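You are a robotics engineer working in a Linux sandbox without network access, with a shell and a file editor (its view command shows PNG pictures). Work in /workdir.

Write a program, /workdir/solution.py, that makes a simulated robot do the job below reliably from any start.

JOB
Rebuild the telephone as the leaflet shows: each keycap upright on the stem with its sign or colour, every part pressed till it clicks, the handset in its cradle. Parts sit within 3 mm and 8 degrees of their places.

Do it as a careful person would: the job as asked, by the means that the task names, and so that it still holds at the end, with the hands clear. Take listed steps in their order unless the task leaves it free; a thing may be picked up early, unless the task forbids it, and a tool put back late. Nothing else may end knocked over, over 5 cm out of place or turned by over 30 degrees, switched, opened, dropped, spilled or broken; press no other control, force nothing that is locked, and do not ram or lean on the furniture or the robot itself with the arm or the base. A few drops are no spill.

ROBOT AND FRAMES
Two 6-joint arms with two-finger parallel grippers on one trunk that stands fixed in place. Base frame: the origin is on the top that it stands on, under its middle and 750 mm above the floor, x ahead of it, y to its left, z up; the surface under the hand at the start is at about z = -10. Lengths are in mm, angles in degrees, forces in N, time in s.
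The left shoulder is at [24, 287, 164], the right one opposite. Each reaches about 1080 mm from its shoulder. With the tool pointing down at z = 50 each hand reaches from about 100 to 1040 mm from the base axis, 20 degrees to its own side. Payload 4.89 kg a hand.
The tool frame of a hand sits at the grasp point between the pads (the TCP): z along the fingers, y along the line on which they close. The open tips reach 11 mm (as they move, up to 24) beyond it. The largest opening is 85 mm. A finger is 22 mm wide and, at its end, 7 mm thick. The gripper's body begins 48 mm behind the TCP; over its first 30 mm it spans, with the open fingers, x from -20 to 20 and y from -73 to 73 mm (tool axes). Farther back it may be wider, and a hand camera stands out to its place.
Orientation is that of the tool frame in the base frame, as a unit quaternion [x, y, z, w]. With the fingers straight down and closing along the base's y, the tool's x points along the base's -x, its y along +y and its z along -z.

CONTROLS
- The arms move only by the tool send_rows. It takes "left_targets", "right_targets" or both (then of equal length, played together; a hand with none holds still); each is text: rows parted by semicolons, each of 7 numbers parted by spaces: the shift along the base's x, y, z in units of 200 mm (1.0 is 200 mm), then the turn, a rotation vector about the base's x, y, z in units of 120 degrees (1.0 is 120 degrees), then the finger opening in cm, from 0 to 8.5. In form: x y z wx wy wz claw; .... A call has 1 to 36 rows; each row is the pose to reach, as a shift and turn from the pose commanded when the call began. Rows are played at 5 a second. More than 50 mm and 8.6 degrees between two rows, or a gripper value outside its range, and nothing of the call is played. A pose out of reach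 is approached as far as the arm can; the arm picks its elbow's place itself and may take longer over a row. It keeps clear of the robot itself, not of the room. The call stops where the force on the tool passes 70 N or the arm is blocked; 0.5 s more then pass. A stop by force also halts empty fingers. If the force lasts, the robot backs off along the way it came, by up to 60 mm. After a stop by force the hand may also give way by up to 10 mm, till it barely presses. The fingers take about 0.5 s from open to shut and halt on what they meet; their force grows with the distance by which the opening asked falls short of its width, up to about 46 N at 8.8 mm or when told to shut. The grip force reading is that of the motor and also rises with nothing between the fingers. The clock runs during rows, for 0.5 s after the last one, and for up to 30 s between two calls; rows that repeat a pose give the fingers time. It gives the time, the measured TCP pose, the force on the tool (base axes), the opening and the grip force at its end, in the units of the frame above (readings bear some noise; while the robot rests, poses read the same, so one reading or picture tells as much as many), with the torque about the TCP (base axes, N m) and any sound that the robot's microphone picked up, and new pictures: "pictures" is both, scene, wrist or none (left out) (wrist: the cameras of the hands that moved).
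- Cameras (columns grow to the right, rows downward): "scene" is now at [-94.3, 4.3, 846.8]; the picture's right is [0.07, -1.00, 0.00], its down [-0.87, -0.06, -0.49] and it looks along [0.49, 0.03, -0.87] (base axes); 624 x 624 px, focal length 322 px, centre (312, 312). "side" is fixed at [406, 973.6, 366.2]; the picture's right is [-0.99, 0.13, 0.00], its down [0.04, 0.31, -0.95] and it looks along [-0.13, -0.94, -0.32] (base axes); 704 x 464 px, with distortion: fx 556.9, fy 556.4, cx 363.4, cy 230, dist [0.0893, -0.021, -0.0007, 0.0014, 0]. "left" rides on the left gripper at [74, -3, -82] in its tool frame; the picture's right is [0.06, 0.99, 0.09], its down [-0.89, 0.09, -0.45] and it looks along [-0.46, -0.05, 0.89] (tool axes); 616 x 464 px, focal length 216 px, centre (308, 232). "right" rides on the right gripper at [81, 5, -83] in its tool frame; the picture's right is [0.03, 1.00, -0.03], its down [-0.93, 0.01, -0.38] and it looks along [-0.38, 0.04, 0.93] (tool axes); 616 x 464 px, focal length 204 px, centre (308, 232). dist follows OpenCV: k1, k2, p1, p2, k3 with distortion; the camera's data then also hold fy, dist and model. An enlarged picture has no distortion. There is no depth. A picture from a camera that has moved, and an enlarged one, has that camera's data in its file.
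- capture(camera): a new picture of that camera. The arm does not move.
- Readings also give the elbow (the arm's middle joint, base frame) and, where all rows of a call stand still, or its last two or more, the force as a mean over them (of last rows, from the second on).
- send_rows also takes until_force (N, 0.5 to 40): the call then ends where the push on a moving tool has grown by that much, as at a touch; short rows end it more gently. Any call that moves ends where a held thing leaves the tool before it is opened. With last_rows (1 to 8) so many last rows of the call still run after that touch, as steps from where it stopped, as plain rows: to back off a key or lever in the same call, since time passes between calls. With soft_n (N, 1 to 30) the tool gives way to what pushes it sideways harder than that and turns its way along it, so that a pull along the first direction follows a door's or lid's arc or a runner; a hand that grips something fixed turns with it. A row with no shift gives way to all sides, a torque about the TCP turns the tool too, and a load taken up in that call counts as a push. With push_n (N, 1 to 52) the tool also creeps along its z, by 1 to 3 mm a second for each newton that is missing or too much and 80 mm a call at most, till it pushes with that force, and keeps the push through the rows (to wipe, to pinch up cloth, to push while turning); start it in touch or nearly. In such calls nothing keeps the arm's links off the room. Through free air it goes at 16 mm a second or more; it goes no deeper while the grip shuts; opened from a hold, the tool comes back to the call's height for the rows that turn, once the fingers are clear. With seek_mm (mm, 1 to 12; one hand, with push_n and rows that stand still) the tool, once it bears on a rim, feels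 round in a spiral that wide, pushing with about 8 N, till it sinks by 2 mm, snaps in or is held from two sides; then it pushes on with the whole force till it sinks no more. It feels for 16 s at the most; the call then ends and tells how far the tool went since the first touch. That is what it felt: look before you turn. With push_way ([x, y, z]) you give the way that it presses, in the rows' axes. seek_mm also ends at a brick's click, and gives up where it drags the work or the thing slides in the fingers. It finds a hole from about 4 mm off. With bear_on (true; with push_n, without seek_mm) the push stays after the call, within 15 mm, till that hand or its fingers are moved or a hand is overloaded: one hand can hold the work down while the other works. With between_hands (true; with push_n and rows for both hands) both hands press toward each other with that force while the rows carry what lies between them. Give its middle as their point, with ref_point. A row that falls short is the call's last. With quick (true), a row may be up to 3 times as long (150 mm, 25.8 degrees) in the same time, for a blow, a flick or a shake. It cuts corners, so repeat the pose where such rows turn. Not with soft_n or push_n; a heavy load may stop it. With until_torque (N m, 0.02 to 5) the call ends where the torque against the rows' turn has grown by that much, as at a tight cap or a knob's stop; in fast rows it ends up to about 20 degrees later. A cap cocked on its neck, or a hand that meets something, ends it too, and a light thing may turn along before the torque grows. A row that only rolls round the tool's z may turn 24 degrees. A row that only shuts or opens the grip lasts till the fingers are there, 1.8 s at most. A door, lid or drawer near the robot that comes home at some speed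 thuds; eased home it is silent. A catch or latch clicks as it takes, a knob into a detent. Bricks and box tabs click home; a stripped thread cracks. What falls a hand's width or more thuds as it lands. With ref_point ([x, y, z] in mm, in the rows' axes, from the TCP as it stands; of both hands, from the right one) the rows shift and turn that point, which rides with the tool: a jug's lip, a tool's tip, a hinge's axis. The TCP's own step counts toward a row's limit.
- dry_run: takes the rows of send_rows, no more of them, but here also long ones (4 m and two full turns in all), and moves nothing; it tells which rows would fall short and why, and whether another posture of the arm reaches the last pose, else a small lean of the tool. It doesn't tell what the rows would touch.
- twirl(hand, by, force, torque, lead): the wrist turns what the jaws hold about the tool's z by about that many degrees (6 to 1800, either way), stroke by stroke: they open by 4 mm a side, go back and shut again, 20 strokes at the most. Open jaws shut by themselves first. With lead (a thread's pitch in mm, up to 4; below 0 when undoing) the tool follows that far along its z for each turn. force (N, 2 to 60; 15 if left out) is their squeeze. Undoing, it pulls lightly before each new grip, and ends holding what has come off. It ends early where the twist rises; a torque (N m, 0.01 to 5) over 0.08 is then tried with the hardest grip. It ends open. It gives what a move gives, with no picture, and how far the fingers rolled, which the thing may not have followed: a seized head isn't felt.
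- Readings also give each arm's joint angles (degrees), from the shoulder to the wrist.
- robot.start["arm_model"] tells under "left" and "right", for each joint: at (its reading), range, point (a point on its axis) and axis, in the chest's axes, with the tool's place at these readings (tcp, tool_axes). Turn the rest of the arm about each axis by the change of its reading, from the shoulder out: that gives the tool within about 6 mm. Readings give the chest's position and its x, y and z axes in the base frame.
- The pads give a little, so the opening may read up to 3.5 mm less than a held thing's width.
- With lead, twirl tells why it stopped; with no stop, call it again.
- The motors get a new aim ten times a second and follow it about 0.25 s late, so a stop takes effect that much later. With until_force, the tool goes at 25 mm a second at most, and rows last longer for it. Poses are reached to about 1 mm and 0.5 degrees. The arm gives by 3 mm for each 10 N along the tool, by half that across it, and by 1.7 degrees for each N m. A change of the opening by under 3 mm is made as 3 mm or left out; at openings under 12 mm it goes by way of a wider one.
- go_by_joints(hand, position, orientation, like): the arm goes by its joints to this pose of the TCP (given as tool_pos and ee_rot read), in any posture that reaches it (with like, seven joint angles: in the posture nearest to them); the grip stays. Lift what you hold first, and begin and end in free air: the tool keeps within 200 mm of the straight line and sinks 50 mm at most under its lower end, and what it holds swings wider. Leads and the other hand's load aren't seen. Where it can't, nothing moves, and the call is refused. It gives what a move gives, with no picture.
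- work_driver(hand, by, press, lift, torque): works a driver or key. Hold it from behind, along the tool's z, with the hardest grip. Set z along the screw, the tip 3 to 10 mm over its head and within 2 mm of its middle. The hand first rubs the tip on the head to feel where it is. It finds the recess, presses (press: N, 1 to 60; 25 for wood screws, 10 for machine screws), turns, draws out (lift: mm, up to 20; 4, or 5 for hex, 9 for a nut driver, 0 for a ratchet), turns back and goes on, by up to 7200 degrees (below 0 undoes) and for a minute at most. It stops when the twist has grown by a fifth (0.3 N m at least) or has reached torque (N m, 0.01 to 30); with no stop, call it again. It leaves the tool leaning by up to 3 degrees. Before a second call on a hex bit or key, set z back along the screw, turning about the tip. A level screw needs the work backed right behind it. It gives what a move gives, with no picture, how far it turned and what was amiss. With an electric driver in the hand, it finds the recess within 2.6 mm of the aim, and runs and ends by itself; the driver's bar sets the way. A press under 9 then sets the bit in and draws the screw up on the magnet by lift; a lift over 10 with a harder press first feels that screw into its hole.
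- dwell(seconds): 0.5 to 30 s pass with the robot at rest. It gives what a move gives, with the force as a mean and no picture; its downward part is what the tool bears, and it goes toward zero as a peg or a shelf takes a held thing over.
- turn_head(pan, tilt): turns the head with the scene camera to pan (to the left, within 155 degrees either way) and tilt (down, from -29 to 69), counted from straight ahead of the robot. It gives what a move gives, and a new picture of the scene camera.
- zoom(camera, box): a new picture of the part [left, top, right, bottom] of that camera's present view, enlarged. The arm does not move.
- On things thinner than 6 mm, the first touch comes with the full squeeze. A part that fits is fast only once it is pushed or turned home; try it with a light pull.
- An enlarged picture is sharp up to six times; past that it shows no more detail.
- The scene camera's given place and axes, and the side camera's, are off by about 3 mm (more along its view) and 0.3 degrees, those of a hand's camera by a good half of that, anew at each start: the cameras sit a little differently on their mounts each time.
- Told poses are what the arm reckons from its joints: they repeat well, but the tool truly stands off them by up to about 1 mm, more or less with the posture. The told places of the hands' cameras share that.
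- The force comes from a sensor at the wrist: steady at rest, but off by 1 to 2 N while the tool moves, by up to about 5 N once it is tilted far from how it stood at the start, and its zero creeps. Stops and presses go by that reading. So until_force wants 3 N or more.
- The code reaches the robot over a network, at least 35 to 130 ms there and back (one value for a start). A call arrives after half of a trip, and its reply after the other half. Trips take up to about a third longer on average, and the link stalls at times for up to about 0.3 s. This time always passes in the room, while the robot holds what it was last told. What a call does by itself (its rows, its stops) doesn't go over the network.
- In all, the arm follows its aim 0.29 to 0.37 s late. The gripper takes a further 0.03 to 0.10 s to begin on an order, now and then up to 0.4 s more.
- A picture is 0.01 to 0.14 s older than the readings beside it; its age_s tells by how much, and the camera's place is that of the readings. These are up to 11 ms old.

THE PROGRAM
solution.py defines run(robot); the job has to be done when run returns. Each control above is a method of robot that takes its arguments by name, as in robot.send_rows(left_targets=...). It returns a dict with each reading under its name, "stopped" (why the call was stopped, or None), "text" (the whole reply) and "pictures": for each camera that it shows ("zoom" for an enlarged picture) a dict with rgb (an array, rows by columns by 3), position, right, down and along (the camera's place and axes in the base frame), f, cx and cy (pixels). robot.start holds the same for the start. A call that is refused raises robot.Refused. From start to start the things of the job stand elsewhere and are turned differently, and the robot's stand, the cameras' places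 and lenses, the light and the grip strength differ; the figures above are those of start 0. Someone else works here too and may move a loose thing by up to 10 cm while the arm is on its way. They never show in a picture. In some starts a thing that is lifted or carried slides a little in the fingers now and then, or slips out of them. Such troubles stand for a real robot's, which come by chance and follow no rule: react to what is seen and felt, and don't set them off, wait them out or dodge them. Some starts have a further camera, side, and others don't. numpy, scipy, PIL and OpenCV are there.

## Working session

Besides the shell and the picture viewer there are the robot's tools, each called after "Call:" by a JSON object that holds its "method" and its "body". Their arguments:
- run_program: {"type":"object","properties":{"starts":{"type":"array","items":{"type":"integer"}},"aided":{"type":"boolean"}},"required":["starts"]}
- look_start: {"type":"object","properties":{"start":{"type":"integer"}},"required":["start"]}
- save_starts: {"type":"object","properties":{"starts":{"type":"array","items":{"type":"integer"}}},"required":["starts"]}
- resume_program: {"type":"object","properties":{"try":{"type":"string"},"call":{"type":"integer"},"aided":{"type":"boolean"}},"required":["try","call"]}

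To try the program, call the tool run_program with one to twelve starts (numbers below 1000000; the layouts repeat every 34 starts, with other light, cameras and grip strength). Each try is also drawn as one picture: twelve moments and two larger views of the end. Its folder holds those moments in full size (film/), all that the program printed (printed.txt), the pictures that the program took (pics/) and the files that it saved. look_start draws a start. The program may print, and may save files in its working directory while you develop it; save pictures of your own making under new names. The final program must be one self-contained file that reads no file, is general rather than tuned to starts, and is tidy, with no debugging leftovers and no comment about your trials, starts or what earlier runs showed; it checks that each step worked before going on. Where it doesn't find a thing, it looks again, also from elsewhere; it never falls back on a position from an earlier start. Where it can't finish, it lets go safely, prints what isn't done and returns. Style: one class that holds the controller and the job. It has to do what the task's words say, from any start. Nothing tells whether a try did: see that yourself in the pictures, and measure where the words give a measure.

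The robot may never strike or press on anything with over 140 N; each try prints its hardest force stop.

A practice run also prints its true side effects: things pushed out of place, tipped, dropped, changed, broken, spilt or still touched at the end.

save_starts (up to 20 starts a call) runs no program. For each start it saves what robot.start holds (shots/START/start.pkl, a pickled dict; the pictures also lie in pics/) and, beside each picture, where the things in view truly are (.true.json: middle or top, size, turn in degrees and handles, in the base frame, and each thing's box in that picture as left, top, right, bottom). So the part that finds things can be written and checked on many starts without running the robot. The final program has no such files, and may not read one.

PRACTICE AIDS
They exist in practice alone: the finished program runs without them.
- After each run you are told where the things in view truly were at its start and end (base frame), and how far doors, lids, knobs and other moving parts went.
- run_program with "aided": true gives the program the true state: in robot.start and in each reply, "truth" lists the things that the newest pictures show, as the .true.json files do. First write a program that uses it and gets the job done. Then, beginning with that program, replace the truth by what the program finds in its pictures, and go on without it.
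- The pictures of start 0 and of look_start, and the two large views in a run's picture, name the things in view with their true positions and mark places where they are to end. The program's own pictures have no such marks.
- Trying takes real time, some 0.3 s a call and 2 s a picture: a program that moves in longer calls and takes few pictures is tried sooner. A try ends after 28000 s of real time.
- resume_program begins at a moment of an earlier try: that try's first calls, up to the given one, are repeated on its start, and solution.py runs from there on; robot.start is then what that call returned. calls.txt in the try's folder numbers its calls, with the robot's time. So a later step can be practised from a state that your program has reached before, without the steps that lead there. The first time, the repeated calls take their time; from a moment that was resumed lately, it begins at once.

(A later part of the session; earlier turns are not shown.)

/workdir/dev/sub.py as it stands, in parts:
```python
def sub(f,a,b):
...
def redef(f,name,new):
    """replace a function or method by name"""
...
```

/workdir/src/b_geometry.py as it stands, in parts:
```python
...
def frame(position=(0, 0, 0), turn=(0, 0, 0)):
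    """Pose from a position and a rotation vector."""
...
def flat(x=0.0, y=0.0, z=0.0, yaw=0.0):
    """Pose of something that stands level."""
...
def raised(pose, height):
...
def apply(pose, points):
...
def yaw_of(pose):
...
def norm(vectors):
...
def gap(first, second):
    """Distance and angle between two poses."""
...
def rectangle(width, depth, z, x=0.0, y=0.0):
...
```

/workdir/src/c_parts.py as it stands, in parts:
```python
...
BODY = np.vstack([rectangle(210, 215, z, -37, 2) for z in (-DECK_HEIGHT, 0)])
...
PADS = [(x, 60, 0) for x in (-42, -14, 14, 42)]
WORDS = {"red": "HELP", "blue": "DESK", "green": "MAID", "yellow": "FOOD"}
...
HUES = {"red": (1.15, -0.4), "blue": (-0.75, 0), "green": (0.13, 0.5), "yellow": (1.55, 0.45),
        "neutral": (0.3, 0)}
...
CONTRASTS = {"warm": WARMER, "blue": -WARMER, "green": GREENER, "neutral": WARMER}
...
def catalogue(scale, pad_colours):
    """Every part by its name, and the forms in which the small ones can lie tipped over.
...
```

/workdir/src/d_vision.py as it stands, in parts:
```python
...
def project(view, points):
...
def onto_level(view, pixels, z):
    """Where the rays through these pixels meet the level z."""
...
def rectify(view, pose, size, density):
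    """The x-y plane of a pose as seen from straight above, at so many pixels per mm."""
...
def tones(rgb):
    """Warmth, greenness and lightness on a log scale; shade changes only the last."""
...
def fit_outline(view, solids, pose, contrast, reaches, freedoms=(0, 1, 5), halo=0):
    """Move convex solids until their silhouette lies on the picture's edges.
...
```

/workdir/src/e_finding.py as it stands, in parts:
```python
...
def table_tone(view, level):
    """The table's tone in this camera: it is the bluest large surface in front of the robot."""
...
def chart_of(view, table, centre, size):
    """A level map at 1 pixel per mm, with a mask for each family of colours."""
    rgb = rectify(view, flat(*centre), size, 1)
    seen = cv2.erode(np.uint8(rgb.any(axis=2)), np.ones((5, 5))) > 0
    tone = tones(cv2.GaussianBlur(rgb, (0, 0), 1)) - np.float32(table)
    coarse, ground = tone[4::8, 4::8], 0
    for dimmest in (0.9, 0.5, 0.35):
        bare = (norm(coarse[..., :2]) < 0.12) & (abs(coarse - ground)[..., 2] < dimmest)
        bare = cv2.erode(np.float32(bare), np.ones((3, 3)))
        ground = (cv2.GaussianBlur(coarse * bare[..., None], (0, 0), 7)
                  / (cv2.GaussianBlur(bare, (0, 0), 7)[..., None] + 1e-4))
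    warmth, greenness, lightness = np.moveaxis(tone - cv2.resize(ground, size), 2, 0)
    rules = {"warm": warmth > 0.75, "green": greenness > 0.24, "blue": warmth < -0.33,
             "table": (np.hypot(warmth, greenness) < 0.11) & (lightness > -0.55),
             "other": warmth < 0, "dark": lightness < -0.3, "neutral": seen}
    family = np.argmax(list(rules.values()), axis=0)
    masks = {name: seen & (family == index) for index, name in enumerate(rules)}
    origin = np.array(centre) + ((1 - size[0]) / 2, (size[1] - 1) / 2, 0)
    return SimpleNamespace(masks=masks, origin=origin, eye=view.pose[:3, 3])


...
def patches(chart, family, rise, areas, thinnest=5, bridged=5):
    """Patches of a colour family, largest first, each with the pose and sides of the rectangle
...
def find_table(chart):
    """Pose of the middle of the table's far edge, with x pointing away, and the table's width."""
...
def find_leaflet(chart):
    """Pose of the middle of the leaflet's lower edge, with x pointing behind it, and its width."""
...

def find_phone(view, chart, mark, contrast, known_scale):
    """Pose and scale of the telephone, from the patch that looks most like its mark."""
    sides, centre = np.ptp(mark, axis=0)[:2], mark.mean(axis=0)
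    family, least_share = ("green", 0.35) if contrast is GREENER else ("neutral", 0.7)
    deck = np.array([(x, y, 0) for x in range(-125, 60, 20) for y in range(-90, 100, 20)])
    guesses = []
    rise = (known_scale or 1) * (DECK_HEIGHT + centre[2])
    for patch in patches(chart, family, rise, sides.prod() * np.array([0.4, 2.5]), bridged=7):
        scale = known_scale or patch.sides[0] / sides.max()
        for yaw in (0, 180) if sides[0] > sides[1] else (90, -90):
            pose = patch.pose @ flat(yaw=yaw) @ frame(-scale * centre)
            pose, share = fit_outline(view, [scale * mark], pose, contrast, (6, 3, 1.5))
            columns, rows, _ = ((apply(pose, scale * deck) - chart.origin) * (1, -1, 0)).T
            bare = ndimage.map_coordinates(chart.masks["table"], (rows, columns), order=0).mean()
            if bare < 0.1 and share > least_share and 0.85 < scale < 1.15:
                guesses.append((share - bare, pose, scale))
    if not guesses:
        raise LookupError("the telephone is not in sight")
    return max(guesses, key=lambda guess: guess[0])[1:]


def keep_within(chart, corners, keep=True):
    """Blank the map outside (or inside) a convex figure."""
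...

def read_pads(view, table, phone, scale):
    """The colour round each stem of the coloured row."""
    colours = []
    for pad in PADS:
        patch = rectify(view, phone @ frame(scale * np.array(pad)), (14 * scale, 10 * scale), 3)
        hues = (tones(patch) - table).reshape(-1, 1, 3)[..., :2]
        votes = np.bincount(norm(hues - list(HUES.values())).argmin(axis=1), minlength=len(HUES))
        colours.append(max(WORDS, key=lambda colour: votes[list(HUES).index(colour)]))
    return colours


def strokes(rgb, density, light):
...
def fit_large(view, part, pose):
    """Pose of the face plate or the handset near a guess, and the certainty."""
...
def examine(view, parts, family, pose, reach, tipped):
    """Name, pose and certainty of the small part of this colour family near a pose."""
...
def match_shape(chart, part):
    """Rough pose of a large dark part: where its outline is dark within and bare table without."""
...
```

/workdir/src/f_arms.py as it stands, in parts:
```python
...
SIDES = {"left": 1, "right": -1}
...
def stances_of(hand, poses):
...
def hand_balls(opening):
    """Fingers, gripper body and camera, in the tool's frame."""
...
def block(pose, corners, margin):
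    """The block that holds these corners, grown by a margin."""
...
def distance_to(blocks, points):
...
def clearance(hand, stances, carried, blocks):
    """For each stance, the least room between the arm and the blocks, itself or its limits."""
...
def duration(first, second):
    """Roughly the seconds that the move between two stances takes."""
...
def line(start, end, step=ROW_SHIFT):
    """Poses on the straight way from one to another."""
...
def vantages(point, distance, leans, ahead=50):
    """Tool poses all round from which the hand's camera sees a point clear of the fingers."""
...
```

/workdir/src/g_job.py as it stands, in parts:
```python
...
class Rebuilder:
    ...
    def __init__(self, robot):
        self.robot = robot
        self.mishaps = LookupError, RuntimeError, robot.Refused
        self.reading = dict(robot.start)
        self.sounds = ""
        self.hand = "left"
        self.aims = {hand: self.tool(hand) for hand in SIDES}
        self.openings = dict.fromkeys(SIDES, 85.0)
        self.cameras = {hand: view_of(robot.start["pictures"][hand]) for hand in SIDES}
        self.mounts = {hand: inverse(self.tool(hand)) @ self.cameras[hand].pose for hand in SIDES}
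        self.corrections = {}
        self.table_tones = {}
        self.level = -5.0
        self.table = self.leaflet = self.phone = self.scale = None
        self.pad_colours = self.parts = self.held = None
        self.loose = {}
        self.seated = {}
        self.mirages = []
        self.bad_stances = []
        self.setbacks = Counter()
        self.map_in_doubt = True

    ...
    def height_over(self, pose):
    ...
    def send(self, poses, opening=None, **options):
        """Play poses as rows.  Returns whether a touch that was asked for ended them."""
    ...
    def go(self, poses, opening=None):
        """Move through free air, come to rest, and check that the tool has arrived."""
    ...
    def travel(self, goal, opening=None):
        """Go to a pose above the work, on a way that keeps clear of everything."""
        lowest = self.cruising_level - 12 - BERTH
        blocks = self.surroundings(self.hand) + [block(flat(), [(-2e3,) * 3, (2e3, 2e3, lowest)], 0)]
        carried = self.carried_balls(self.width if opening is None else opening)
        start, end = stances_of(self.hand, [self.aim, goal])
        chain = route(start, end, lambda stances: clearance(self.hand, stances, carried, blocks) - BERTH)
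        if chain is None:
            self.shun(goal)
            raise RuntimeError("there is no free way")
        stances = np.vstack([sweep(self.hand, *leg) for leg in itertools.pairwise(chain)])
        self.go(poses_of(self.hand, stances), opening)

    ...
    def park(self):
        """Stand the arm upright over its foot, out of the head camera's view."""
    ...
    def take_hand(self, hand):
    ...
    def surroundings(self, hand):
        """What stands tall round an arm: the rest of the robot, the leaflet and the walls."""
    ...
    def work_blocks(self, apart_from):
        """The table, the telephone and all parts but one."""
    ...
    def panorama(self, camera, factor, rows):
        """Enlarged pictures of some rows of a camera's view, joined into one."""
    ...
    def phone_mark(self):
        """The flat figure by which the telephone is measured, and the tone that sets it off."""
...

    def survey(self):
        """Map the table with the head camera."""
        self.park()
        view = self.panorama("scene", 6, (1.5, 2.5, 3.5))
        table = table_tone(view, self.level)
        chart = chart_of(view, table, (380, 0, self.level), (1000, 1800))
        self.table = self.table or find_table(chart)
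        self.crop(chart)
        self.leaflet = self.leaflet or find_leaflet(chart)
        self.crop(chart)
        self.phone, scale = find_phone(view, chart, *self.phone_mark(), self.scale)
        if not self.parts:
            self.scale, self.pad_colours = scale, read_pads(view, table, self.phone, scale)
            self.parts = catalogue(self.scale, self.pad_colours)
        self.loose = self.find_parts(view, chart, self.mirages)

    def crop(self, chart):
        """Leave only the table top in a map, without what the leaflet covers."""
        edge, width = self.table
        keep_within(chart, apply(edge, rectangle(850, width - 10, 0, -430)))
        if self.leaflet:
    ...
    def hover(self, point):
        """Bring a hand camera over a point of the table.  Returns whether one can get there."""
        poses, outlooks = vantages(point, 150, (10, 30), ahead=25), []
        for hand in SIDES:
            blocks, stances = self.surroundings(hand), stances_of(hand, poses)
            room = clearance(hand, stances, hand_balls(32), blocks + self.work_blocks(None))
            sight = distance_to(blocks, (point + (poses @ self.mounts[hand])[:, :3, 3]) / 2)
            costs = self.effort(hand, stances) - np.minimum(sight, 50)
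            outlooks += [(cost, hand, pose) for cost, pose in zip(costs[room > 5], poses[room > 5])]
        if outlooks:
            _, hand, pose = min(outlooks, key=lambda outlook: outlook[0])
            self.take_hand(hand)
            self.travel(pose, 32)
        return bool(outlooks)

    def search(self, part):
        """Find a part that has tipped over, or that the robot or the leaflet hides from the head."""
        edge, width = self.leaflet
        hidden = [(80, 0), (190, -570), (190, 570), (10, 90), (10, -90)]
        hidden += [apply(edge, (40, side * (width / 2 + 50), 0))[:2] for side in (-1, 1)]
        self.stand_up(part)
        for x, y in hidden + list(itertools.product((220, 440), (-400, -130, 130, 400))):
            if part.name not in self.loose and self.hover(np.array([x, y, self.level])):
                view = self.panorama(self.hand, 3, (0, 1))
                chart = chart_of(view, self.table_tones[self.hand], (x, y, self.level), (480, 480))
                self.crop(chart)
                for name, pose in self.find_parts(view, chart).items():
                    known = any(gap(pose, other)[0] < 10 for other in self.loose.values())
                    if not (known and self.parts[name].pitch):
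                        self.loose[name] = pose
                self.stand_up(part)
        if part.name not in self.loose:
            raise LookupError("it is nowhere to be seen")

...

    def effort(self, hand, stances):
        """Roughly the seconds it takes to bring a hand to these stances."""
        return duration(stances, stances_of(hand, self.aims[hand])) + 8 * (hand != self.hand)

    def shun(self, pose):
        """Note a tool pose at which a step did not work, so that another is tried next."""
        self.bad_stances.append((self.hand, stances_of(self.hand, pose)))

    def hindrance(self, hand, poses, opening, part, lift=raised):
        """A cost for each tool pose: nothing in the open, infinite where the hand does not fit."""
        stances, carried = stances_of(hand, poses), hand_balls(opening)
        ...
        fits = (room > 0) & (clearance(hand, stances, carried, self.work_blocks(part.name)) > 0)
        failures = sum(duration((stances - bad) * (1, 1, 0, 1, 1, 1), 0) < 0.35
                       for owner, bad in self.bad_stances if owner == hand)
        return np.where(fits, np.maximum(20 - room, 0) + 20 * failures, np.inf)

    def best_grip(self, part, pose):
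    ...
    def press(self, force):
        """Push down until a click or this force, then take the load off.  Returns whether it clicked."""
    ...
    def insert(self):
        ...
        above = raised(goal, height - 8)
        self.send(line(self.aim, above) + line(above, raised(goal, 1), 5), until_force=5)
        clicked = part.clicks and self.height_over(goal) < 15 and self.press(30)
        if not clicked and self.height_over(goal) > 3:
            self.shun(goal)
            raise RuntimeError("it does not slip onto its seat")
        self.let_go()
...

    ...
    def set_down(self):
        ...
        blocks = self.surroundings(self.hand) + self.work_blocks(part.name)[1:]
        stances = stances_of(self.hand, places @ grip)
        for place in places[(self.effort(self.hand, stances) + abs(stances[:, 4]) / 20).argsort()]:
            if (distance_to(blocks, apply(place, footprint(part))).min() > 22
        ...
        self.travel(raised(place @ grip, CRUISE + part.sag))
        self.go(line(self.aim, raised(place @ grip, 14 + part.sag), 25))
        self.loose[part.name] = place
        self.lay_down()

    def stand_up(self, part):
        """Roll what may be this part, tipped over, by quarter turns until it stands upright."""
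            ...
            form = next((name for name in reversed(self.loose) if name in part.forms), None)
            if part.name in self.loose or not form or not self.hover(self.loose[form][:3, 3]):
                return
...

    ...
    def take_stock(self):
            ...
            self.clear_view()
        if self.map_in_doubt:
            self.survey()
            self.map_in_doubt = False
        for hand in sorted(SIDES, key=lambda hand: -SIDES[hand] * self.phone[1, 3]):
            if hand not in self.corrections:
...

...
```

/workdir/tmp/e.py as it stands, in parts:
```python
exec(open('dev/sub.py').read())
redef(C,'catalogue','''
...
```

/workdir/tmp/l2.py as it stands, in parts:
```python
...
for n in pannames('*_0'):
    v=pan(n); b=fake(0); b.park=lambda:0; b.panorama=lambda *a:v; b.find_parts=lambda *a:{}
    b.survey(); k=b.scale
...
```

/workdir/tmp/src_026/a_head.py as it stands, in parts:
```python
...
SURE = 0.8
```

```bash
cd /workdir && cp -r src tmp/src_030 && python - <<'EOF'
exec(open('dev/sub.py').read())
redef(E,'read_pads','''
def read_pads(view, table, phone, scale):
    """The colour round each stem of the coloured row."""
    polls = []
    for pad in PADS:
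        patch = rectify(view, phone @ frame(scale * np.array(pad)), (14 * scale, 10 * scale), 3)
        hues = (tones(patch) - table).reshape(-1, 1, 3)[..., :2]
        polls.append(Counter(np.take(list(HUES), norm(hues - list(HUES.values())).argmin(axis=1))))
    return max(itertools.permutations(WORDS),
               key=lambda colours: sum(votes[colour] for votes, colour in zip(polls, colours)))
''')
sub(E,'''    if not guesses:
        raise LookupError("the telephone is not in sight")
    return max(guesses, key=lambda guess: guess[0])[1:]
''','''    return max(guesses, key=lambda guess: guess[0])[1:] if guesses else None
''')
sub(E,'"""Pose and scale of the telephone, from the patch that looks most like its mark."""','"""Pose and scale of the telephone, from the patch that looks most like its mark; or None."""')
sub(E,"return SimpleNamespace(masks=masks, origin=origin, eye=view.pose[:3, 3])","return SimpleNamespace(view=view, table=table, masks=masks, origin=origin, eye=view.pose[:3, 3])")
sub(E,"def find_phone(view, chart, mark, contrast, known_scale):","def find_phone(chart, mark, contrast, known_scale):")
sub(E,"fit_outline(view, [scale * mark], pose, contrast, (6, 3, 1.5))","fit_outline(chart.view, [scale * mark], pose, contrast, (6, 3, 1.5))")
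redef(G,'survey','''
    def survey(self):
        """Map the table with the head camera; a hand's camera helps if it misses the telephone."""
        self.park()
        view = self.panorama("scene", 6, (1.5, 2.5, 3.5))
        chart = chart_of(view, table_tone(view, self.level), (380, 0, self.level), (1000, 1800))
        self.table = self.table or find_table(chart)
        self.leaflet = self.leaflet or find_leaflet(self.cropped(chart))
        second_looks = self.hand_charts([(310, y) for y in (0, -150, 150)], 250)
        for look in itertools.chain([self.cropped(chart)], second_looks):
            if found := find_phone(look, *self.phone_mark(), self.scale):
                break
        else:
            raise LookupError("the telephone is not in sight")
        self.phone, self.scale = found
        if not self.parts:
            self.pad_colours = read_pads(look.view, look.table, self.phone, self.scale)
            self.parts = catalogue(self.scale, self.pad_colours)
        self.loose = self.find_parts(chart, self.mirages)
''')
redef(G,'crop','''
    def cropped(self, chart):
        """Leave only the table top in a map, without what the leaflet covers."""
        edge, width = self.table
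        keep_within(chart, apply(edge, rectangle(850, width - 10, 0, -430)))
        if self.leaflet:
            edge, width = self.leaflet
            face = apply(edge @ frame(turn=(0, -62, 0)), rectangle(365, width + 10, 0, 180))
            rays = (face - chart.eye) / np.minimum(face[:, 2:] - chart.eye[2], -30)
            keep_within(chart, chart.eye + rays * (self.level - chart.eye[2]), keep=False)
        return chart
''')
redef(G,'find_parts','''
    def find_parts(self, chart, refuted=()):
        """Poses of the loose parts that a map shows, on the table or on the telephone."""
        view, deck = chart.view, [block(self.phone, self.scale * BODY, 0)]

        def under(patch):
            on_deck = onto_level(view, project(view, patch.pose[:3, 3]), self.phone[2, 3] + 10)[0]
            top = on_deck if distance_to(deck, on_deck - (0, 0, 15)) < 0 else patch.pose[:3, 3]
            return flat(*top - (0, 0, 10), yaw_of(patch.pose))

        small = [(family, under(patch)) for family in CONTRASTS for patch in
                 patches(chart, family, 10, (70, 1300), bridged=3 if family == "neutral" else 5)
                 if patch.sides[0] < 45]
        large = [("face plate", under(patch) @ flat(yaw=yaw)) for yaw in (0, 180) for patch in
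                 patches(chart, "neutral", 10, (400, 1700), bridged=7) if patch.sides[0] > 50]
        large.append(("handset", match_shape(chart, self.parts["handset"])))
        readings = [examine(view, self.parts, family, pose, 8, tipped=pose[2, 3] < self.level + 10)
                    for family, pose in small]
        readings += [(name, *fit_large(view, self.parts[name], pose)) for name, pose in large]
        return {name: pose for name, pose, certainty in sorted(readings, key=lambda entry: entry[2])
                if certainty > SURE and name not in self.seated
                and not any(name == other and gap(pose, place)[0] < 6 for other, place in refuted)}
''')
redef(G,'hover','''
    def hover(self, point, distance):
        """Bring a hand camera over a point of the table.  Returns whether one can get there."""
        poses, outlooks = vantages(point, distance, (10, 30), ahead=25), []
        low = self.work_blocks(None) if self.parts else []
        for hand in SIDES:
            tall, stances = self.surroundings(hand), stances_of(hand, poses)
            free = clearance(hand, stances, hand_balls(32), tall + low) > 5
            sight = distance_to(tall, (point + (poses @ self.mounts[hand])[:, :3, 3]) / 2)
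            costs = self.effort(hand, stances) - np.minimum(sight, 50)
            outlooks += [(cost, hand, pose) for cost, pose in zip(costs[free], poses[free])]
        if outlooks:
            _, hand, pose = min(outlooks, key=lambda outlook: outlook[0])
            self.take_hand(hand)
            self.travel(pose, 32)
        return bool(outlooks)

    def hand_charts(self, places, distance):
        """Maps of one place after the other, as a hand camera shows them."""
        for x, y in places:
            if self.hover(np.array([x, y, self.level]), distance):
                view = self.panorama(self.hand, 3, (0, 1))
                table = self.table_tones.get(self.hand, table_tone(view, self.level))
                yield self.cropped(chart_of(view, table, (x, y, self.level), (480, 480)))
''')
sub(G,'''                table = self.table_tones.get(self.hand, table_tone(view, self.level))
                yield self.cropped(chart_of(view, table, (x, y, self.level), (480, 480)))''','''                if self.hand not in self.table_tones:
                    self.table_tones[self.hand] = table_tone(view, self.level)
                yield self.cropped(chart_of(view, self.table_tones[self.hand], point, (480, 480)))''')
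sub(G,'''        for x, y in places:
            if self.hover(np.array([x, y, self.level]), distance):''','''        for point in np.array([(x, y, self.level) for x, y in places]):
            if self.hover(point, distance):''')
redef(G,'search','''
    def search(self, part):
        """Find a part that has tipped over, or that something hides from the head camera."""
        edge, width = self.leaflet
        places = [(80, 0), (190, -570), (190, 570), (10, 90), (10, -90)]
        places += [apply(edge, (40, side * (width / 2 + 50), 0))[:2] for side in (-1, 1)]
        places += itertools.product((220, 440), (-400, -130, 130, 400))
        charts = self.hand_charts(places, 150)
        self.stand_up(part)
        while part.name not in self.loose:
            if not (chart := next(charts, None)):
                raise LookupError("it is nowhere to be seen")
            for name, pose in self.find_parts(chart).items():
                known = any(gap(pose, other)[0] < 10 for other in self.loose.values())
                if not (known and self.parts[name].pitch):
                    self.loose[name] = pose
            self.stand_up(part)
''')
sub(G,"not self.hover(self.loose[form][:3, 3]):","not self.hover(self.loose[form][:3, 3], 150):")
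sub(G,'''        self.send(line(self.aim, above) + line(above, raised(goal, 1), 5), until_force=5)
        clicked = part.clicks and self.height_over(goal) < 15 and self.press(30)
        if not clicked and self.height_over(goal) > 3:
''','''        lowest = raised(goal, 1 if part.clicks else -3)
        self.send(line(self.aim, above) + line(above, lowest, 5), until_force=5)
        clicked = part.clicks and self.height_over(goal) < 15 and self.press(30)
        if not clicked and not (0.4 if part.clicks else -2) < self.height_over(goal) < 3:
''')
sub(G,'''        self.go(line(self.aim, raised(place @ grip, 14 + part.sag), 25))
        self.loose[part.name] = place
''','''        self.loose[part.name] = place
''')
sub(G,'''        stances = stances_of(self.hand, places @ grip)
''','''        if self.map_in_doubt:
            blocks.append(block(self.phone, self.scale * BODY, 90))
        stances = stances_of(self.hand, places @ grip)
''')
sub(G,'''                self.shun(goal)
''' if False else '''            raise RuntimeError("it does not slip onto its seat")''','''            raise LookupError("it does not slip onto its seat")''')
redef(G,'effort','''
    def effort(self, hand, stances):
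        """Roughly the seconds it takes to bring a hand to these stances, more where it failed."""
        failures = sum(duration((stances - bad) * (1, 1, 0, 1, 1, 1), 0) < 0.35
                       for owner, bad in self.bad_stances if owner == hand)
        return (duration(stances, stances_of(hand, self.aims[hand])) + 8 * (hand != self.hand)
                + 20 * failures)
''') if False else None
sub(G,'''        failures = sum(duration((stances - bad) * (1, 1, 0, 1, 1, 1), 0) < 0.35
                       for owner, bad in self.bad_stances if owner == hand)
        return np.where(fits, np.maximum(20 - room, 0) + 20 * failures, np.inf)
''','''        return np.where(fits, np.maximum(20 - room, 0) + self.aversion(hand, stances), np.inf)
''')
sub(G,'''    def hindrance(self''','''    def aversion(self, hand, stances):
        """A cost for the stances above, at or below those that are shunned."""
        return 20 * sum(duration((stances - bad) * (1, 1, 0, 1, 1, 1), 0) < 0.35
                        for owner, bad in self.bad_stances if owner == hand)

    def hindrance(self''')
sub(G,"costs = self.effort(hand, stances) - np.minimum(sight, 50)","costs = self.effort(hand, stances) + self.aversion(hand, stances) - sight.clip(max=50)")
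sub(G,"LookupError, RuntimeError, robot.Refused","LookupError, RuntimeError, ValueError, robot.Refused")
EOF
awk 'length>100 {print FILENAME":"FNR": "$0}' src/[a-c]_*.py src/[d-g]*.py
```

```text
src/d_vision.py:119:     """Shift a silhouette to where all its sides show an edge, so that no inner edge misleads a fit."""
src/d_vision.py:123:     inner, outer = (tones(cv2.remap(view.rgb, np.float32(pixels + step * normals), None, cv2.INTER_LINEAR,
src/e_finding.py:73:     right, left = sorted(min(sides, key=lambda side: side[0][0] + side[1][0]), key=lambda end: end[1])
src/e_finding.py:75:     return flat(*(left + right) / 2, chart.origin[2], np.degrees(np.arctan2(-dx, dy))), np.hypot(dx, dy)
src/e_finding.py:117:     """How far thin light (or dark) strokes stand out whatever the shade, and the ground behind them."""
src/e_finding.py:129:                          fx=density / 5, fy=density / 5, interpolation=cv2.INTER_AREA) for key in keys]
src/e_finding.py:147:     row, column = np.add(np.unravel_index(scores[1:-1, 1:-1].argmax(), np.subtract(scores.shape, 2)), 1)
src/e_finding.py:156:     top = rectify(view, raised(pose, key.height), (14.4 * key.scale, 10.4 * key.scale), 2.5 / key.scale)
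src/e_finding.py:160:     return np.std(lightness - slopes @ np.linalg.lstsq(slopes, lightness)[0]) + max(0.3 - ink.max(), 0)
src/e_finding.py:178:         middle = (np.array(ndimage.center_of_mass(LETTERING[key.name])) - (25.5, 35.5)) * key.scale / 5
src/e_finding.py:213:         fit, share = fit_outline(view, part.solids, pose @ flat(yaw=yaw), contrast, (12, 6, 6, 3, 3))
src/e_finding.py:248:         within, without = (cv2.filter2D(mask, -1, kernel / kernel.sum(), borderType=cv2.BORDER_CONSTANT)
src/e_finding.py:258:     """Make several views of the circuit board agree; only the first camera may set scale and height.
src/e_finding.py:277:             edge_misses(SimpleNamespace(lens=view.lens, pose=view.pose @ fix), edges, place, size / scale)
src/f_arms.py:35:     poses[:, :3, :3] = (swing * Rotation.from_euler("YXZ", stances[:, 3:], degrees=True)).as_matrix()
src/f_arms.py:73:                        link(cuff, 50, cuff, WRIST_OFFSET, 50, 3), link(cuff - 28j, 7, cuff - 28j, 50, 52, 2),
src/f_arms.py:156:         return all(advance(first, second) is second for first, second in itertools.pairwise(stances))
src/f_arms.py:187:     return flat(0, 0, pivot, yaw) @ frame((shift, 0, 0), (0, lean, 0)) @ DOWN @ flat(z=10 - FINGERTIP)
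src/f_arms.py:199:     return np.array([flat(*point, yaw) @ frame(turn=(0, lean, 0)) @ DOWN @ flat(-ahead, 0, -distance)
src/g_job.py:70:             rows = [[*(pose[:3, 3] - self.aim[:3, 3]) / 200, *turn_of(pose @ inverse(self.aim)) / 120,
src/g_job.py:100:         blocks = self.surroundings(self.hand) + [block(flat(), [(-2e3,) * 3, (2e3, 2e3, lowest)], 0)]
src/g_job.py:103:         chain = route(start, end, lambda stances: clearance(self.hand, stances, carried, blocks) - BERTH)
src/g_job.py:148:             blocks += [block(edge @ frame(turn=(0, 26, 0)), [(0, -width / 2, 0), (20, width / 2, 345)], 5),
src/g_job.py:209:         self.corrections[self.hand], self.phone, self.scale = calibrate(views, rough, self.scale, first)
src/g_job.py:216:         """Shift the head camera, and what it has seen, so that it shows the telephone where it is."""
src/g_job.py:233:         mark = self.scale * mark if part.stem is None else self.scale * part.stem + part.seats[0][:3, 3]
src/g_job.py:360:             (certainty, pose), = match_sign(self.close_up(top, 0), [part], pose, 4, np.arange(-2, 2.1, 0.5), 5)
src/g_job.py:408:                 onward = (self.hindrance(hand, goals, width + RELEASE, part).reshape(goals.shape[:2])
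src/g_job.py:410:                 direct = (onward.min(axis=0) < REGRIP) & (abs(leans) <= 30) & (reluctance < MAKESHIFT)
src/g_job.py:480:             stances = stances_of(self.hand, [start, *(self.held.lift(start, height) for height in heights)])
src/g_job.py:492:         """Push down until a click or this force, then take the load off.  Returns whether it clicked."""
src/g_job.py:533:         """Feel with the shut fingers that a part lies on its seat, and press harder than a grip can."""
src/g_job.py:567:                     and self.hindrance(self.hand, place @ grip, self.held.width + GAPE, part)[0] < 10
```

```bash
cd /workdir && wc -l src/*.py && cat build.sh && cat src/a_head.py src/b_geometry.py src/c_parts.py
```

```text
   23 src/a_head.py
   87 src/b_geometry.py
  101 src/c_parts.py
   21 src/cz_signs.py
  126 src/d_vision.py
  284 src/e_finding.py
  201 src/f_arms.py
  674 src/g_job.py
 1517 total
#!/bin/bash
# build.sh [extra dev files]  -> solution.py
cd /workdir; cat src/*.py "$@" > solution.py; python -c "import ast;ast.parse(open('solution.py').read())"
"""Rebuild the bedside telephone in the order of its leaflet.

The head camera maps the table.  One arm works at a time while the other stands upright out of
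the way.  Each hand camera is calibrated on the telephone's circuit board, and then measures every
part before the grip, in the fingers and on its seat.  Lengths are in mm, angles in degrees, and a
pose is a 4 x 4 matrix in the base frame.
"""
import base64
import itertools
import zlib
from collections import Counter
from types import SimpleNamespace

import cv2
import numpy as np
from scipy import ndimage
from scipy.optimize import least_squares
from scipy.spatial.transform import Rotation

WARMER, GREENER, LIGHTER = np.eye(3)
BLACKER = WARMER - 0.75 * LIGHTER
SURE = 0.8


# ---------------------------------------------------------------------------------- poses

def frame(position=(0, 0, 0), turn=(0, 0, 0)):
    """Pose from a position and a rotation vector."""
    pose = np.eye(4)
    pose[:3, :3] = cv2.Rodrigues(np.radians(np.array(turn, float)))[0]
    pose[:3, 3] = position
    return pose


def flat(x=0.0, y=0.0, z=0.0, yaw=0.0):
    """Pose of something that stands level."""
    return frame((x, y, z), (0, 0, yaw))


def raised(pose, height):
    return flat(z=height) @ pose


def backed(poses, height):
    """Tool poses drawn back along the fingers until they are this much higher."""
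    poses = np.array(poses)
    poses[..., :3, 3] += poses[..., :3, 2] * height / poses[..., 2:3, 2]
    return poses


def inverse(pose):
    return np.linalg.inv(pose)


def apply(pose, points):
    return np.asarray(points, float) @ pose[:3, :3].T + pose[:3, 3]


def turn_of(pose):
    return Rotation.from_matrix(pose[..., :3, :3]).as_rotvec(degrees=True)


def yaw_of(pose):
    return np.degrees(np.arctan2(pose[1, 0], pose[0, 0]))


def wrap(angle):
    return (angle + 180) % 360 - 180


def norm(vectors):
    return np.linalg.norm(vectors, axis=-1)


def gap(first, second):
    """Distance and angle between two poses."""
    return norm(first[:3, 3] - second[:3, 3]), norm(turn_of(inverse(first) @ second))


def nudge(pose, freedoms, amounts):
    """Move a pose along (0, 1, 2) and about (3, 4, 5) its own axes."""
    step = np.zeros(6)
    step[list(freedoms)] = amounts
    return pose @ frame(step[:3], step[3:])


def rectangle(width, depth, z, x=0.0, y=0.0):
    return np.array([(x + i * width / 2, y + j * depth / 2, z)
                     for i, j in ((-1, -1), (1, -1), (1, 1), (-1, 1))])


def circle(radius, z, count=24):
    angles = np.arange(count) * 2 * np.pi / count
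    return np.column_stack([radius * np.cos(angles), radius * np.sin(angles), np.full(count, z)])


def cap(width, depth):
    """Corners of a keycap: a block with a bevelled top."""
    return np.vstack([rectangle(width, depth, 0), rectangle(width, depth, 10.4),
                      rectangle(width - 2.4, depth - 2.4, 13)])


def rounded(width, depth, bottom, top, radius, y=0.0):
    """Points on a block with rounded edges."""
    ball = np.vstack([circle(radius * np.cos(a), radius * np.sin(a), 12)
                      for a in np.radians(np.arange(-80, 81, 20))])
    core = np.vstack([rectangle(width - 2 * radius, depth - 2 * radius, z, 0, y)
                      for z in (bottom + radius, top - radius)])
    return (core[:, None] + ball).reshape(-1, 3)


# ---------------------------------------------------------------------------------- the telephone
# Nominal shapes; the common scale is measured at the start.  The telephone's frame lies on its
# deck at the stem of key 2, with x along a row of keys and y toward the coloured row.  A part's
# frame lies under its middle and is turned like the telephone's when the part is seated.

DECK_HEIGHT = 32
BODY = np.vstack([rectangle(210, 215, z, -37, 2) for z in (-DECK_HEIGHT, 0)])
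RIMS = [np.vstack([rectangle(56, 56, z, -109, y) for z in (0, 8)]) for y in (-70, 74)]
BOARD = rectangle(120.4, 171.9, 0, 0, -8.25)
LABEL = rectangle(66.3, 10.4, 17.1)
HOOK_STEM = np.vstack([rectangle(8, 5, 0), rectangle(8, 5, 4.8), rectangle(6, 3, 6)])
SHAFT = np.vstack([circle(4, 0), circle(4, 5), circle(3, 6)])
PADS = [(x, 60, 0) for x in (-42, -14, 14, 42)]
WORDS = {"red": "HELP", "blue": "DESK", "green": "MAID", "yellow": "FOOD"}
DIGITS = "123456789*0#"
STEPS = [list(WORDS.values()), list(DIGITS[:6]), list(DIGITS[6:]), ["face plate"],
         ["knob", "hook cap"], ["handset"]]

# Warmth and greenness of the pads, counted from the table's own.
HUES = {"red": (1.15, -0.4), "blue": (-0.75, 0), "green": (0.13, 0.5), "yellow": (1.55, 0.45),
        "neutral": (0.3, 0)}
FAMILIES = {"red": "warm", "yellow": "warm", "orange": "warm", "blue": "blue", "green": "green",
            "neutral": "neutral"}
CONTRASTS = {"warm": WARMER, "blue": -WARMER, "green": GREENER, "neutral": WARMER}

# Pitch and yaw that lay a small part on another face.
FACES = {"side": (90, 90), "end": (90, 0), "top": (180, 90)}

# Grips of this reluctance only serve to fetch a part out of a tight spot.
MAKESHIFT = 70
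OFF_MIDDLE = {0: 0, -4: 30, 4: 30, -8: MAKESHIFT, 8: MAKESHIFT}


def catalogue(scale, pad_colours):
    """Every part by its name, and the forms in which the small ones can lie tipped over.

    grips: (reluctance, yaws of the hand on it, width between the fingers, shift off the middle)
    hold: height of the fingertips on it
    turns: yaws at which it fits its seat
    stem: what it is pushed onto, if its seat is to be measured by that
    aside: how far it has to be drawn back for the hand's camera to see its seat
    sag: how much lower it may hang if it turns in the fingers
    forms: names of its tipped forms
    pitch: how far a form is tipped toward its x
    """
    parts = {}

    def add(name, colour, solids, grips, seat=(0, 0), turns=(0,), hold=4.5, stem=None, aside=0,
            sag=0, forms=(), pitch=0):
        grips = [(reluctance + extra, [*yaws, *np.add(yaws, 180)], scale * width, shift)
                 for reluctance, yaws, width in grips for shift, extra in OFF_MIDDLE.items()
                 if not (shift and reluctance == MAKESHIFT)]
        parts[name] = SimpleNamespace(
            name=name, colour=colour, scale=scale, solids=[scale * solid for solid in solids],
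            height=scale * np.vstack(solids)[:, 2].max(), hold=scale * hold, grips=sorted(grips),
            seats=[flat(scale * seat[0], scale * seat[1], 0, turn) for turn in turns],
            stem=stem, aside=aside, sag=sag, forms=forms, pitch=pitch, clicks=name != "handset")

    def add_forms(kind, colour, solid):
        for face, (pitch, yaw) in FACES.items():
            points = apply(frame(turn=(0, pitch, 0)) @ flat(yaw=yaw), solid)
            size = np.ptp(points, axis=0)
            points -= points.min(axis=0) + size * (0.5, 0.5, 0)
            add(f"{kind} on its {face}", colour, [points], [(0, [0], size[1]), (20, [90], size[0])],
                pitch=pitch)
        return [f"{kind} on its {face}" for face in FACES]

    def add_cap(name, kind, colour, sides, reluctances, seat, **traits):
        slant = np.degrees(np.arctan2(*sides))
        grips = [(reluctances[0], [90], sides[0]), (reluctances[1], [0], sides[1]),
                 (MAKESHIFT, [-slant, slant], np.hypot(*sides))]
        add(name, colour, [cap(*sides)], grips, seat, forms=add_forms(kind, colour, cap(*sides)),
            **traits)

    for colour, pad in zip(pad_colours, PADS):
        add_cap(WORDS[colour], f"{FAMILIES[colour]} key", colour, (18, 14), (20, 0), pad)
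    for index, sign in enumerate(DIGITS):
        row, column = divmod(index, 3)
        add_cap(sign, "ivory key", "neutral", (18, 14), (0, 20), (32 * (column - 1), -25.5 * row))
    sheet = np.vstack([rectangle(120.4, 171.6, z, 0, -38.6) for z in (0, 3)])
    add("face plate", "dark", [sheet, rounded(80, 16, 0, 17, 2)], [(0, [0], 16)], (0, 30),
        hold=7, aside=80, sag=55)
    knob = np.vstack([circle(9, 0), circle(9, 10.8), circle(5, 13.8)])
    add("knob", "orange", [knob], [(0, range(0, 180, 30), 18)], (0, 93.2), range(0, 360, 45),
        stem=SHAFT, aside=20, forms=add_forms("knob", "orange", knob))
    add_cap("hook cap", "hook cap", "neutral", (26, 16), (4, 0), (-109, 2), turns=(90, 270),
            stem=HOOK_STEM, aside=20)
    ends = [rounded(43, 43, 0, 30, 7, y) for y in (-72, 72)]
    add("handset", "dark", ends + [rounded(30.5, 154, 19, 34.3, 7)], [(0, [90], 32)], (-109, 2),
        (0, 180), hold=17, aside=50, sag=60)
    return parts


def footprint(part):
    """Points all over the ground that a part covers."""
    corners = np.vstack(part.solids)
    xs, ys = (np.linspace(low, high, int((high - low) / 20) + 2)
              for low, high in zip(corners.min(axis=0)[:2], corners.max(axis=0)))
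    return np.array([(x, y, 0) for x in xs for y in ys])
```

```bash
cd /workdir && cut -c1-140 src/cz_signs.py | head -40; cat src/d_vision.py
```

```text
# The lettering of the keys, in the order of WORDS and DIGITS, at 5 pixels per mm.
LETTERING = dict(zip([*WORDS.values(), *DIGITS], np.unpackbits(np.frombuffer(zlib.decompress(base64.b85decode(
    "c-rlmF^=Ol6oyF<7<N{>g;u<V0~l7Wk{dXki-AQ$h0DD`&O*b5yUY<nV+wbP7Ac|tf*4xjPsx<!^*YITu^0k|Ka554@j"
    "br(ks3n2+4f_tBrznSujZhbQ73rS%xFMiK{3rVKowCAI6cw)WSWN$0NZ`{YIbg%(=$e59D;F3^Hb4+`D|Vlnb6${BzYo"
    "Rb1(-<-rHSmYCloM%+};mM~0i7+2>lAjmeMujf(hQ^6mbUoG=TD|3)V4D4F854Z%^dvIVm?77`26>{}qheiGY@u;Yttf"
    "c~|S!VbvjF;_xt6wi-&GwI&!*F{t}vs*I?yT1%0i}&z+Z4;zqTBH>bwB#0S7}hOF3sE8FkrH_sEyRo~u`4GFF=y)Iu1u"
    "E6oa&GJGM+YYT*k8##K-AumLv_NRRh0IvpPwbj#n)x3(F))xQd^rMU>2ijAtjXv!8$`X-(qk51RiX%J&f6-?(8FG1OS#"
    "HMKdXp2&o=^>(YDNX$0mpo$iLQi~@tr5o~d3%^>Jat{VjJLo<90o~gHbu-1bnZi$M&B$o|UHf|FzOA?0#sCo@1!Mr@fY"
    "yLAb5H<OhAF-eFcOY3_%`YWctFLjd<2zKOH&|%B_db>YPTHbpmtl~l!Gml4rqDRK>#F-&m0DWxVH@YC<<&cjq%jL;pmO"
    "=qH45vir$$F%%VfHJQx>Kj(D8`IRpRjV`9q3W19VEF&%`mi|HVgFoVJ{+6B)41#yCfo$tH3Iy2-5EFADMgp*K9H!jjM_"
    "jy_ed)|A@`;b2(O?w5e3U_w5#R2I6vMTiI-wr5%eFhvHa6q&LtQ`nIiYU(kD?kM(9Z&!(0NMffU{gll3Jl`e+idrN&zU"
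    "!Dz0Kyq44@v#t_v_&%+-}U@w9us095B$KuxcHIdB<kh0zRBFO{LP-UQN#Ogc<YiAe|PSqD0nB0YT}`~MDOU6ttsRtIKu"
    ")$;{P>q?sy*b1?zAh2W%iV%1)0l3-upKel{7bO7M^oN7msVJ|UUpQ2~57`K?D}XX#m*Xo4!jzB7X)j(n)Yav`yAX`Z#o"
    "c+@RdabOT+E9sJV_60r3b$Sco9N`)d&wGS#?$zzkK+*V8sx;T~}ae@(u77Z5bYS(<{f_O|YM-KN0mH8v%MDFW_+~0LeD"
    "xn0#HbutN8tJzZAHGvLtGJ_OIO{?RB%>YCniG}6I+@J%i(68_P!r+|g!InWx~3-x0Nie0;h)fcty1{q`(JXSNf?o(LSG"
    "vl%`tux$mZn+GvMv6bJd`<CHh6hgQ{F8OnN(J|KQhZz5JIq}2{1q^JUXERSJPdd5@co9bP0<S~{@(QxxpSFdC}dQ<zn8"
    "o193|mi9bB?RcTPaOb^z*+#2&J9pw$Iv)$idD7&bJ%TbEyHmREr{ynmwZTB-xDJ|?Cr3V?Mm0VEEj1AYNwz|5^wt^6@e"
    "4?wwB{Vwwp=tU0}fFghxFzdiMb4DGkSaJT^CmOu}IsKc#i6~Pca5)Cr0qucvp$>g{Px}X4yBnJ"
)), np.uint8)).reshape(16, 52, 72).astype(np.float32)))


# ---------------------------------------------------------------------------------- pictures

def view_of(picture):
    """A picture with its camera matrix and the camera's pose."""
    pose = frame(picture["position"])
    axes = np.column_stack([picture["right"], picture["down"], picture["along"]])
    pose[:3, :3] = Rotation.from_matrix(axes).as_matrix()
    lens = np.array([[picture["f"], 0, picture["cx"] - 0.5],
                     [0, picture["f"], picture["cy"] - 0.5], [0, 0, 1]])
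    return SimpleNamespace(rgb=np.asarray(picture["rgb"], np.uint8), lens=lens, pose=pose)


def project(view, points):
    rays = apply(inverse(view.pose), points) @ view.lens.T
    return rays[..., :2] / np.maximum(rays[..., 2:], 1.0)


def onto_level(view, pixels, z):
    """Where the rays through these pixels meet the level z."""
    pixels = np.atleast_2d(pixels)
    rays = np.column_stack([pixels, np.ones(len(pixels))]) @ (
        view.pose[:3, :3] @ inverse(view.lens)).T
    return view.pose[:3, 3] + rays * (z - view.pose[2, 3]) / np.minimum(rays[:, 2:], -1e-3)


def rectify(view, pose, size, density):
    """The x-y plane of a pose as seen from straight above, at so many pixels per mm."""
    width, height = (int(round(side * density)) for side in size)
    plane = np.array([[1, 0, -(width - 1) / 2], [0, -1, (height - 1) / 2], [0, 0, 0],
                      [0, 0, density]]) / density
    warp = view.lens @ (inverse(view.pose) @ pose)[:3] @ plane
    return np.float32(cv2.warpPerspective(view.rgb, warp, (width, height),
                                          flags=cv2.INTER_LINEAR | cv2.WARP_INVERSE_MAP))


def density_at(view, point):
    """Pixels per mm at a point."""
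    return view.lens[0, 0] / max(apply(inverse(view.pose), point)[2], 1.0)


def tones(rgb):
    """Warmth, greenness and lightness on a log scale; shade changes only the last."""
    logs = np.log(np.asarray(rgb, np.float32) + 4)
    return logs @ np.float32([[1, -0.5, 1 / 3], [0, 1, 1 / 3], [-1, -0.5, 1 / 3]])


def outline(view, solids, pose, spacing):
    """Points (in the solids' own frame) on their joint silhouette, and its outward normals."""
    flats = [project(view, apply(pose, solid)).astype(np.float32) for solid in solids]
    hulls = [cv2.convexHull(pixels, returnPoints=False)[:, 0] for pixels in flats]
    points, normals = [], []
    for own, (solid, pixels, hull) in enumerate(zip(solids, flats, hulls)):
        others = [flats[k][hulls[k]] for k in range(len(solids)) if k != own]
        for first, second in zip(hull, np.roll(hull, -1)):
            side = pixels[second] - pixels[first]
            count = min(int(round(norm(side) / spacing)), 80)
            for share in (np.arange(count) + 0.5) / max(count, 1):
                pixel = (pixels[first] + share * side).tolist()
                if all(cv2.pointPolygonTest(other, pixel, True) < -3 for other in others):
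                    points.append(solid[first] + share * (solid[second] - solid[first]))
                    normals.append(np.array([side[1], -side[0]]) / norm(side))
    return np.reshape(points, (-1, 3)), np.reshape(normals, (-1, 2))


def find_edges(view, solids, pose, contrast, reach):
    """Search across a silhouette for the steepest outward fall of the tone 'contrast'."""
    points, normals = outline(view, solids, pose, 6)
    pixels = project(view, apply(pose, points))
    inside = ((pixels > 6) & (pixels < np.array(view.rgb.shape[1::-1]) - 7)).all(axis=1)
    points, normals, pixels = points[inside], normals[inside], pixels[inside]
    if not len(points):
        return SimpleNamespace(points=points, normals=normals, pixels=pixels, sought=0)
    half = max(reach * density_at(view, pose[:3, 3]), 2.0) + 4
    steps = np.arange(-half, half + 0.1, 0.5)
    across = pixels[:, None] + normals[:, None] * steps[:, None]
    along = (normals[:, ::-1] * (1, -1))[:, None]
    strips = [cv2.remap(view.rgb, np.float32(across + along * k), None, cv2.INTER_LINEAR,
                        borderMode=cv2.BORDER_REPLICATE) for k in range(-2, 3)]
    profile = tones(np.mean(strips, axis=0)) @ contrast
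    fall = -ndimage.gaussian_filter1d(profile, 2.4, axis=1, order=1)[:, 8:-8]
    best = fall.argmax(axis=1)
    rows, peak = np.arange(len(best)), np.clip(best, 1, fall.shape[1] - 2)
    before, top, after = (fall[rows, peak + k] for k in (-1, 0, 1))
    offset = steps[peak + 8] + 0.25 * (before - after) / np.minimum(before - 2 * top + after, -1e-9)
    found = (best == peak) & (top > 0.008)
    return SimpleNamespace(points=points[found], normals=normals[found], sought=len(points),
                           pixels=(pixels + normals * offset[:, None])[found])


def edge_misses(view, edges, pose, scale=1.0):
    """How far, in pixels, the found edges lie from the model's."""
    return ((project(view, apply(pose, edges.points * scale)) - edges.pixels)
            * edges.normals).sum(axis=1)


def fit_outline(view, solids, pose, contrast, reaches, freedoms=(0, 1, 5), halo=0):
    """Move convex solids until their silhouette lies on the picture's edges.

    Blur may grow or shrink the silhouette all round by up to 'halo' pixels.
    Returns the pose and the share of the silhouette that agrees with the picture.
    """
    def misses(x):
        return edge_misses(view, edges, nudge(pose, freedoms, x[1:])) + halo * np.tanh(x[0])

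    for reach in reaches:
        edges = find_edges(view, solids, pose, contrast, reach)
        if len(edges.points) < 8:
            return pose, 0.0
        slack = max(0.4, 0.2 * reach * density_at(view, pose[:3, 3]))
        best = least_squares(lambda x: np.append(misses(x), 0.02 * x), np.zeros(len(freedoms) + 1),
                             loss="cauchy", f_scale=slack, max_nfev=15).x
        share = (abs(misses(best)) < max(1.5, 2 * slack)).sum() / edges.sought
        pose = nudge(pose, freedoms, best[1:])
    return pose, share


def align(view, solids, pose, contrast, reach):
    """Shift a silhouette to where all its sides show an edge, so that no inner edge misleads a fit."""
    points, normals = outline(view, solids, pose, 4)
    shifts = reach * np.mgrid[-1:1:49j, -1:1:49j, :1].reshape(3, -1).T
    pixels = project(view, apply(pose, points + shifts[:, None]))
    inner, outer = (tones(cv2.remap(view.rgb, np.float32(pixels + step * normals), None, cv2.INTER_LINEAR,
                                    borderMode=cv2.BORDER_REPLICATE)) for step in (-2.5, 2.5))
    votes = np.arcsinh((inner - outer) @ contrast / 0.1).sum(axis=1)
    return pose @ frame(shifts[votes.argmax()])
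```

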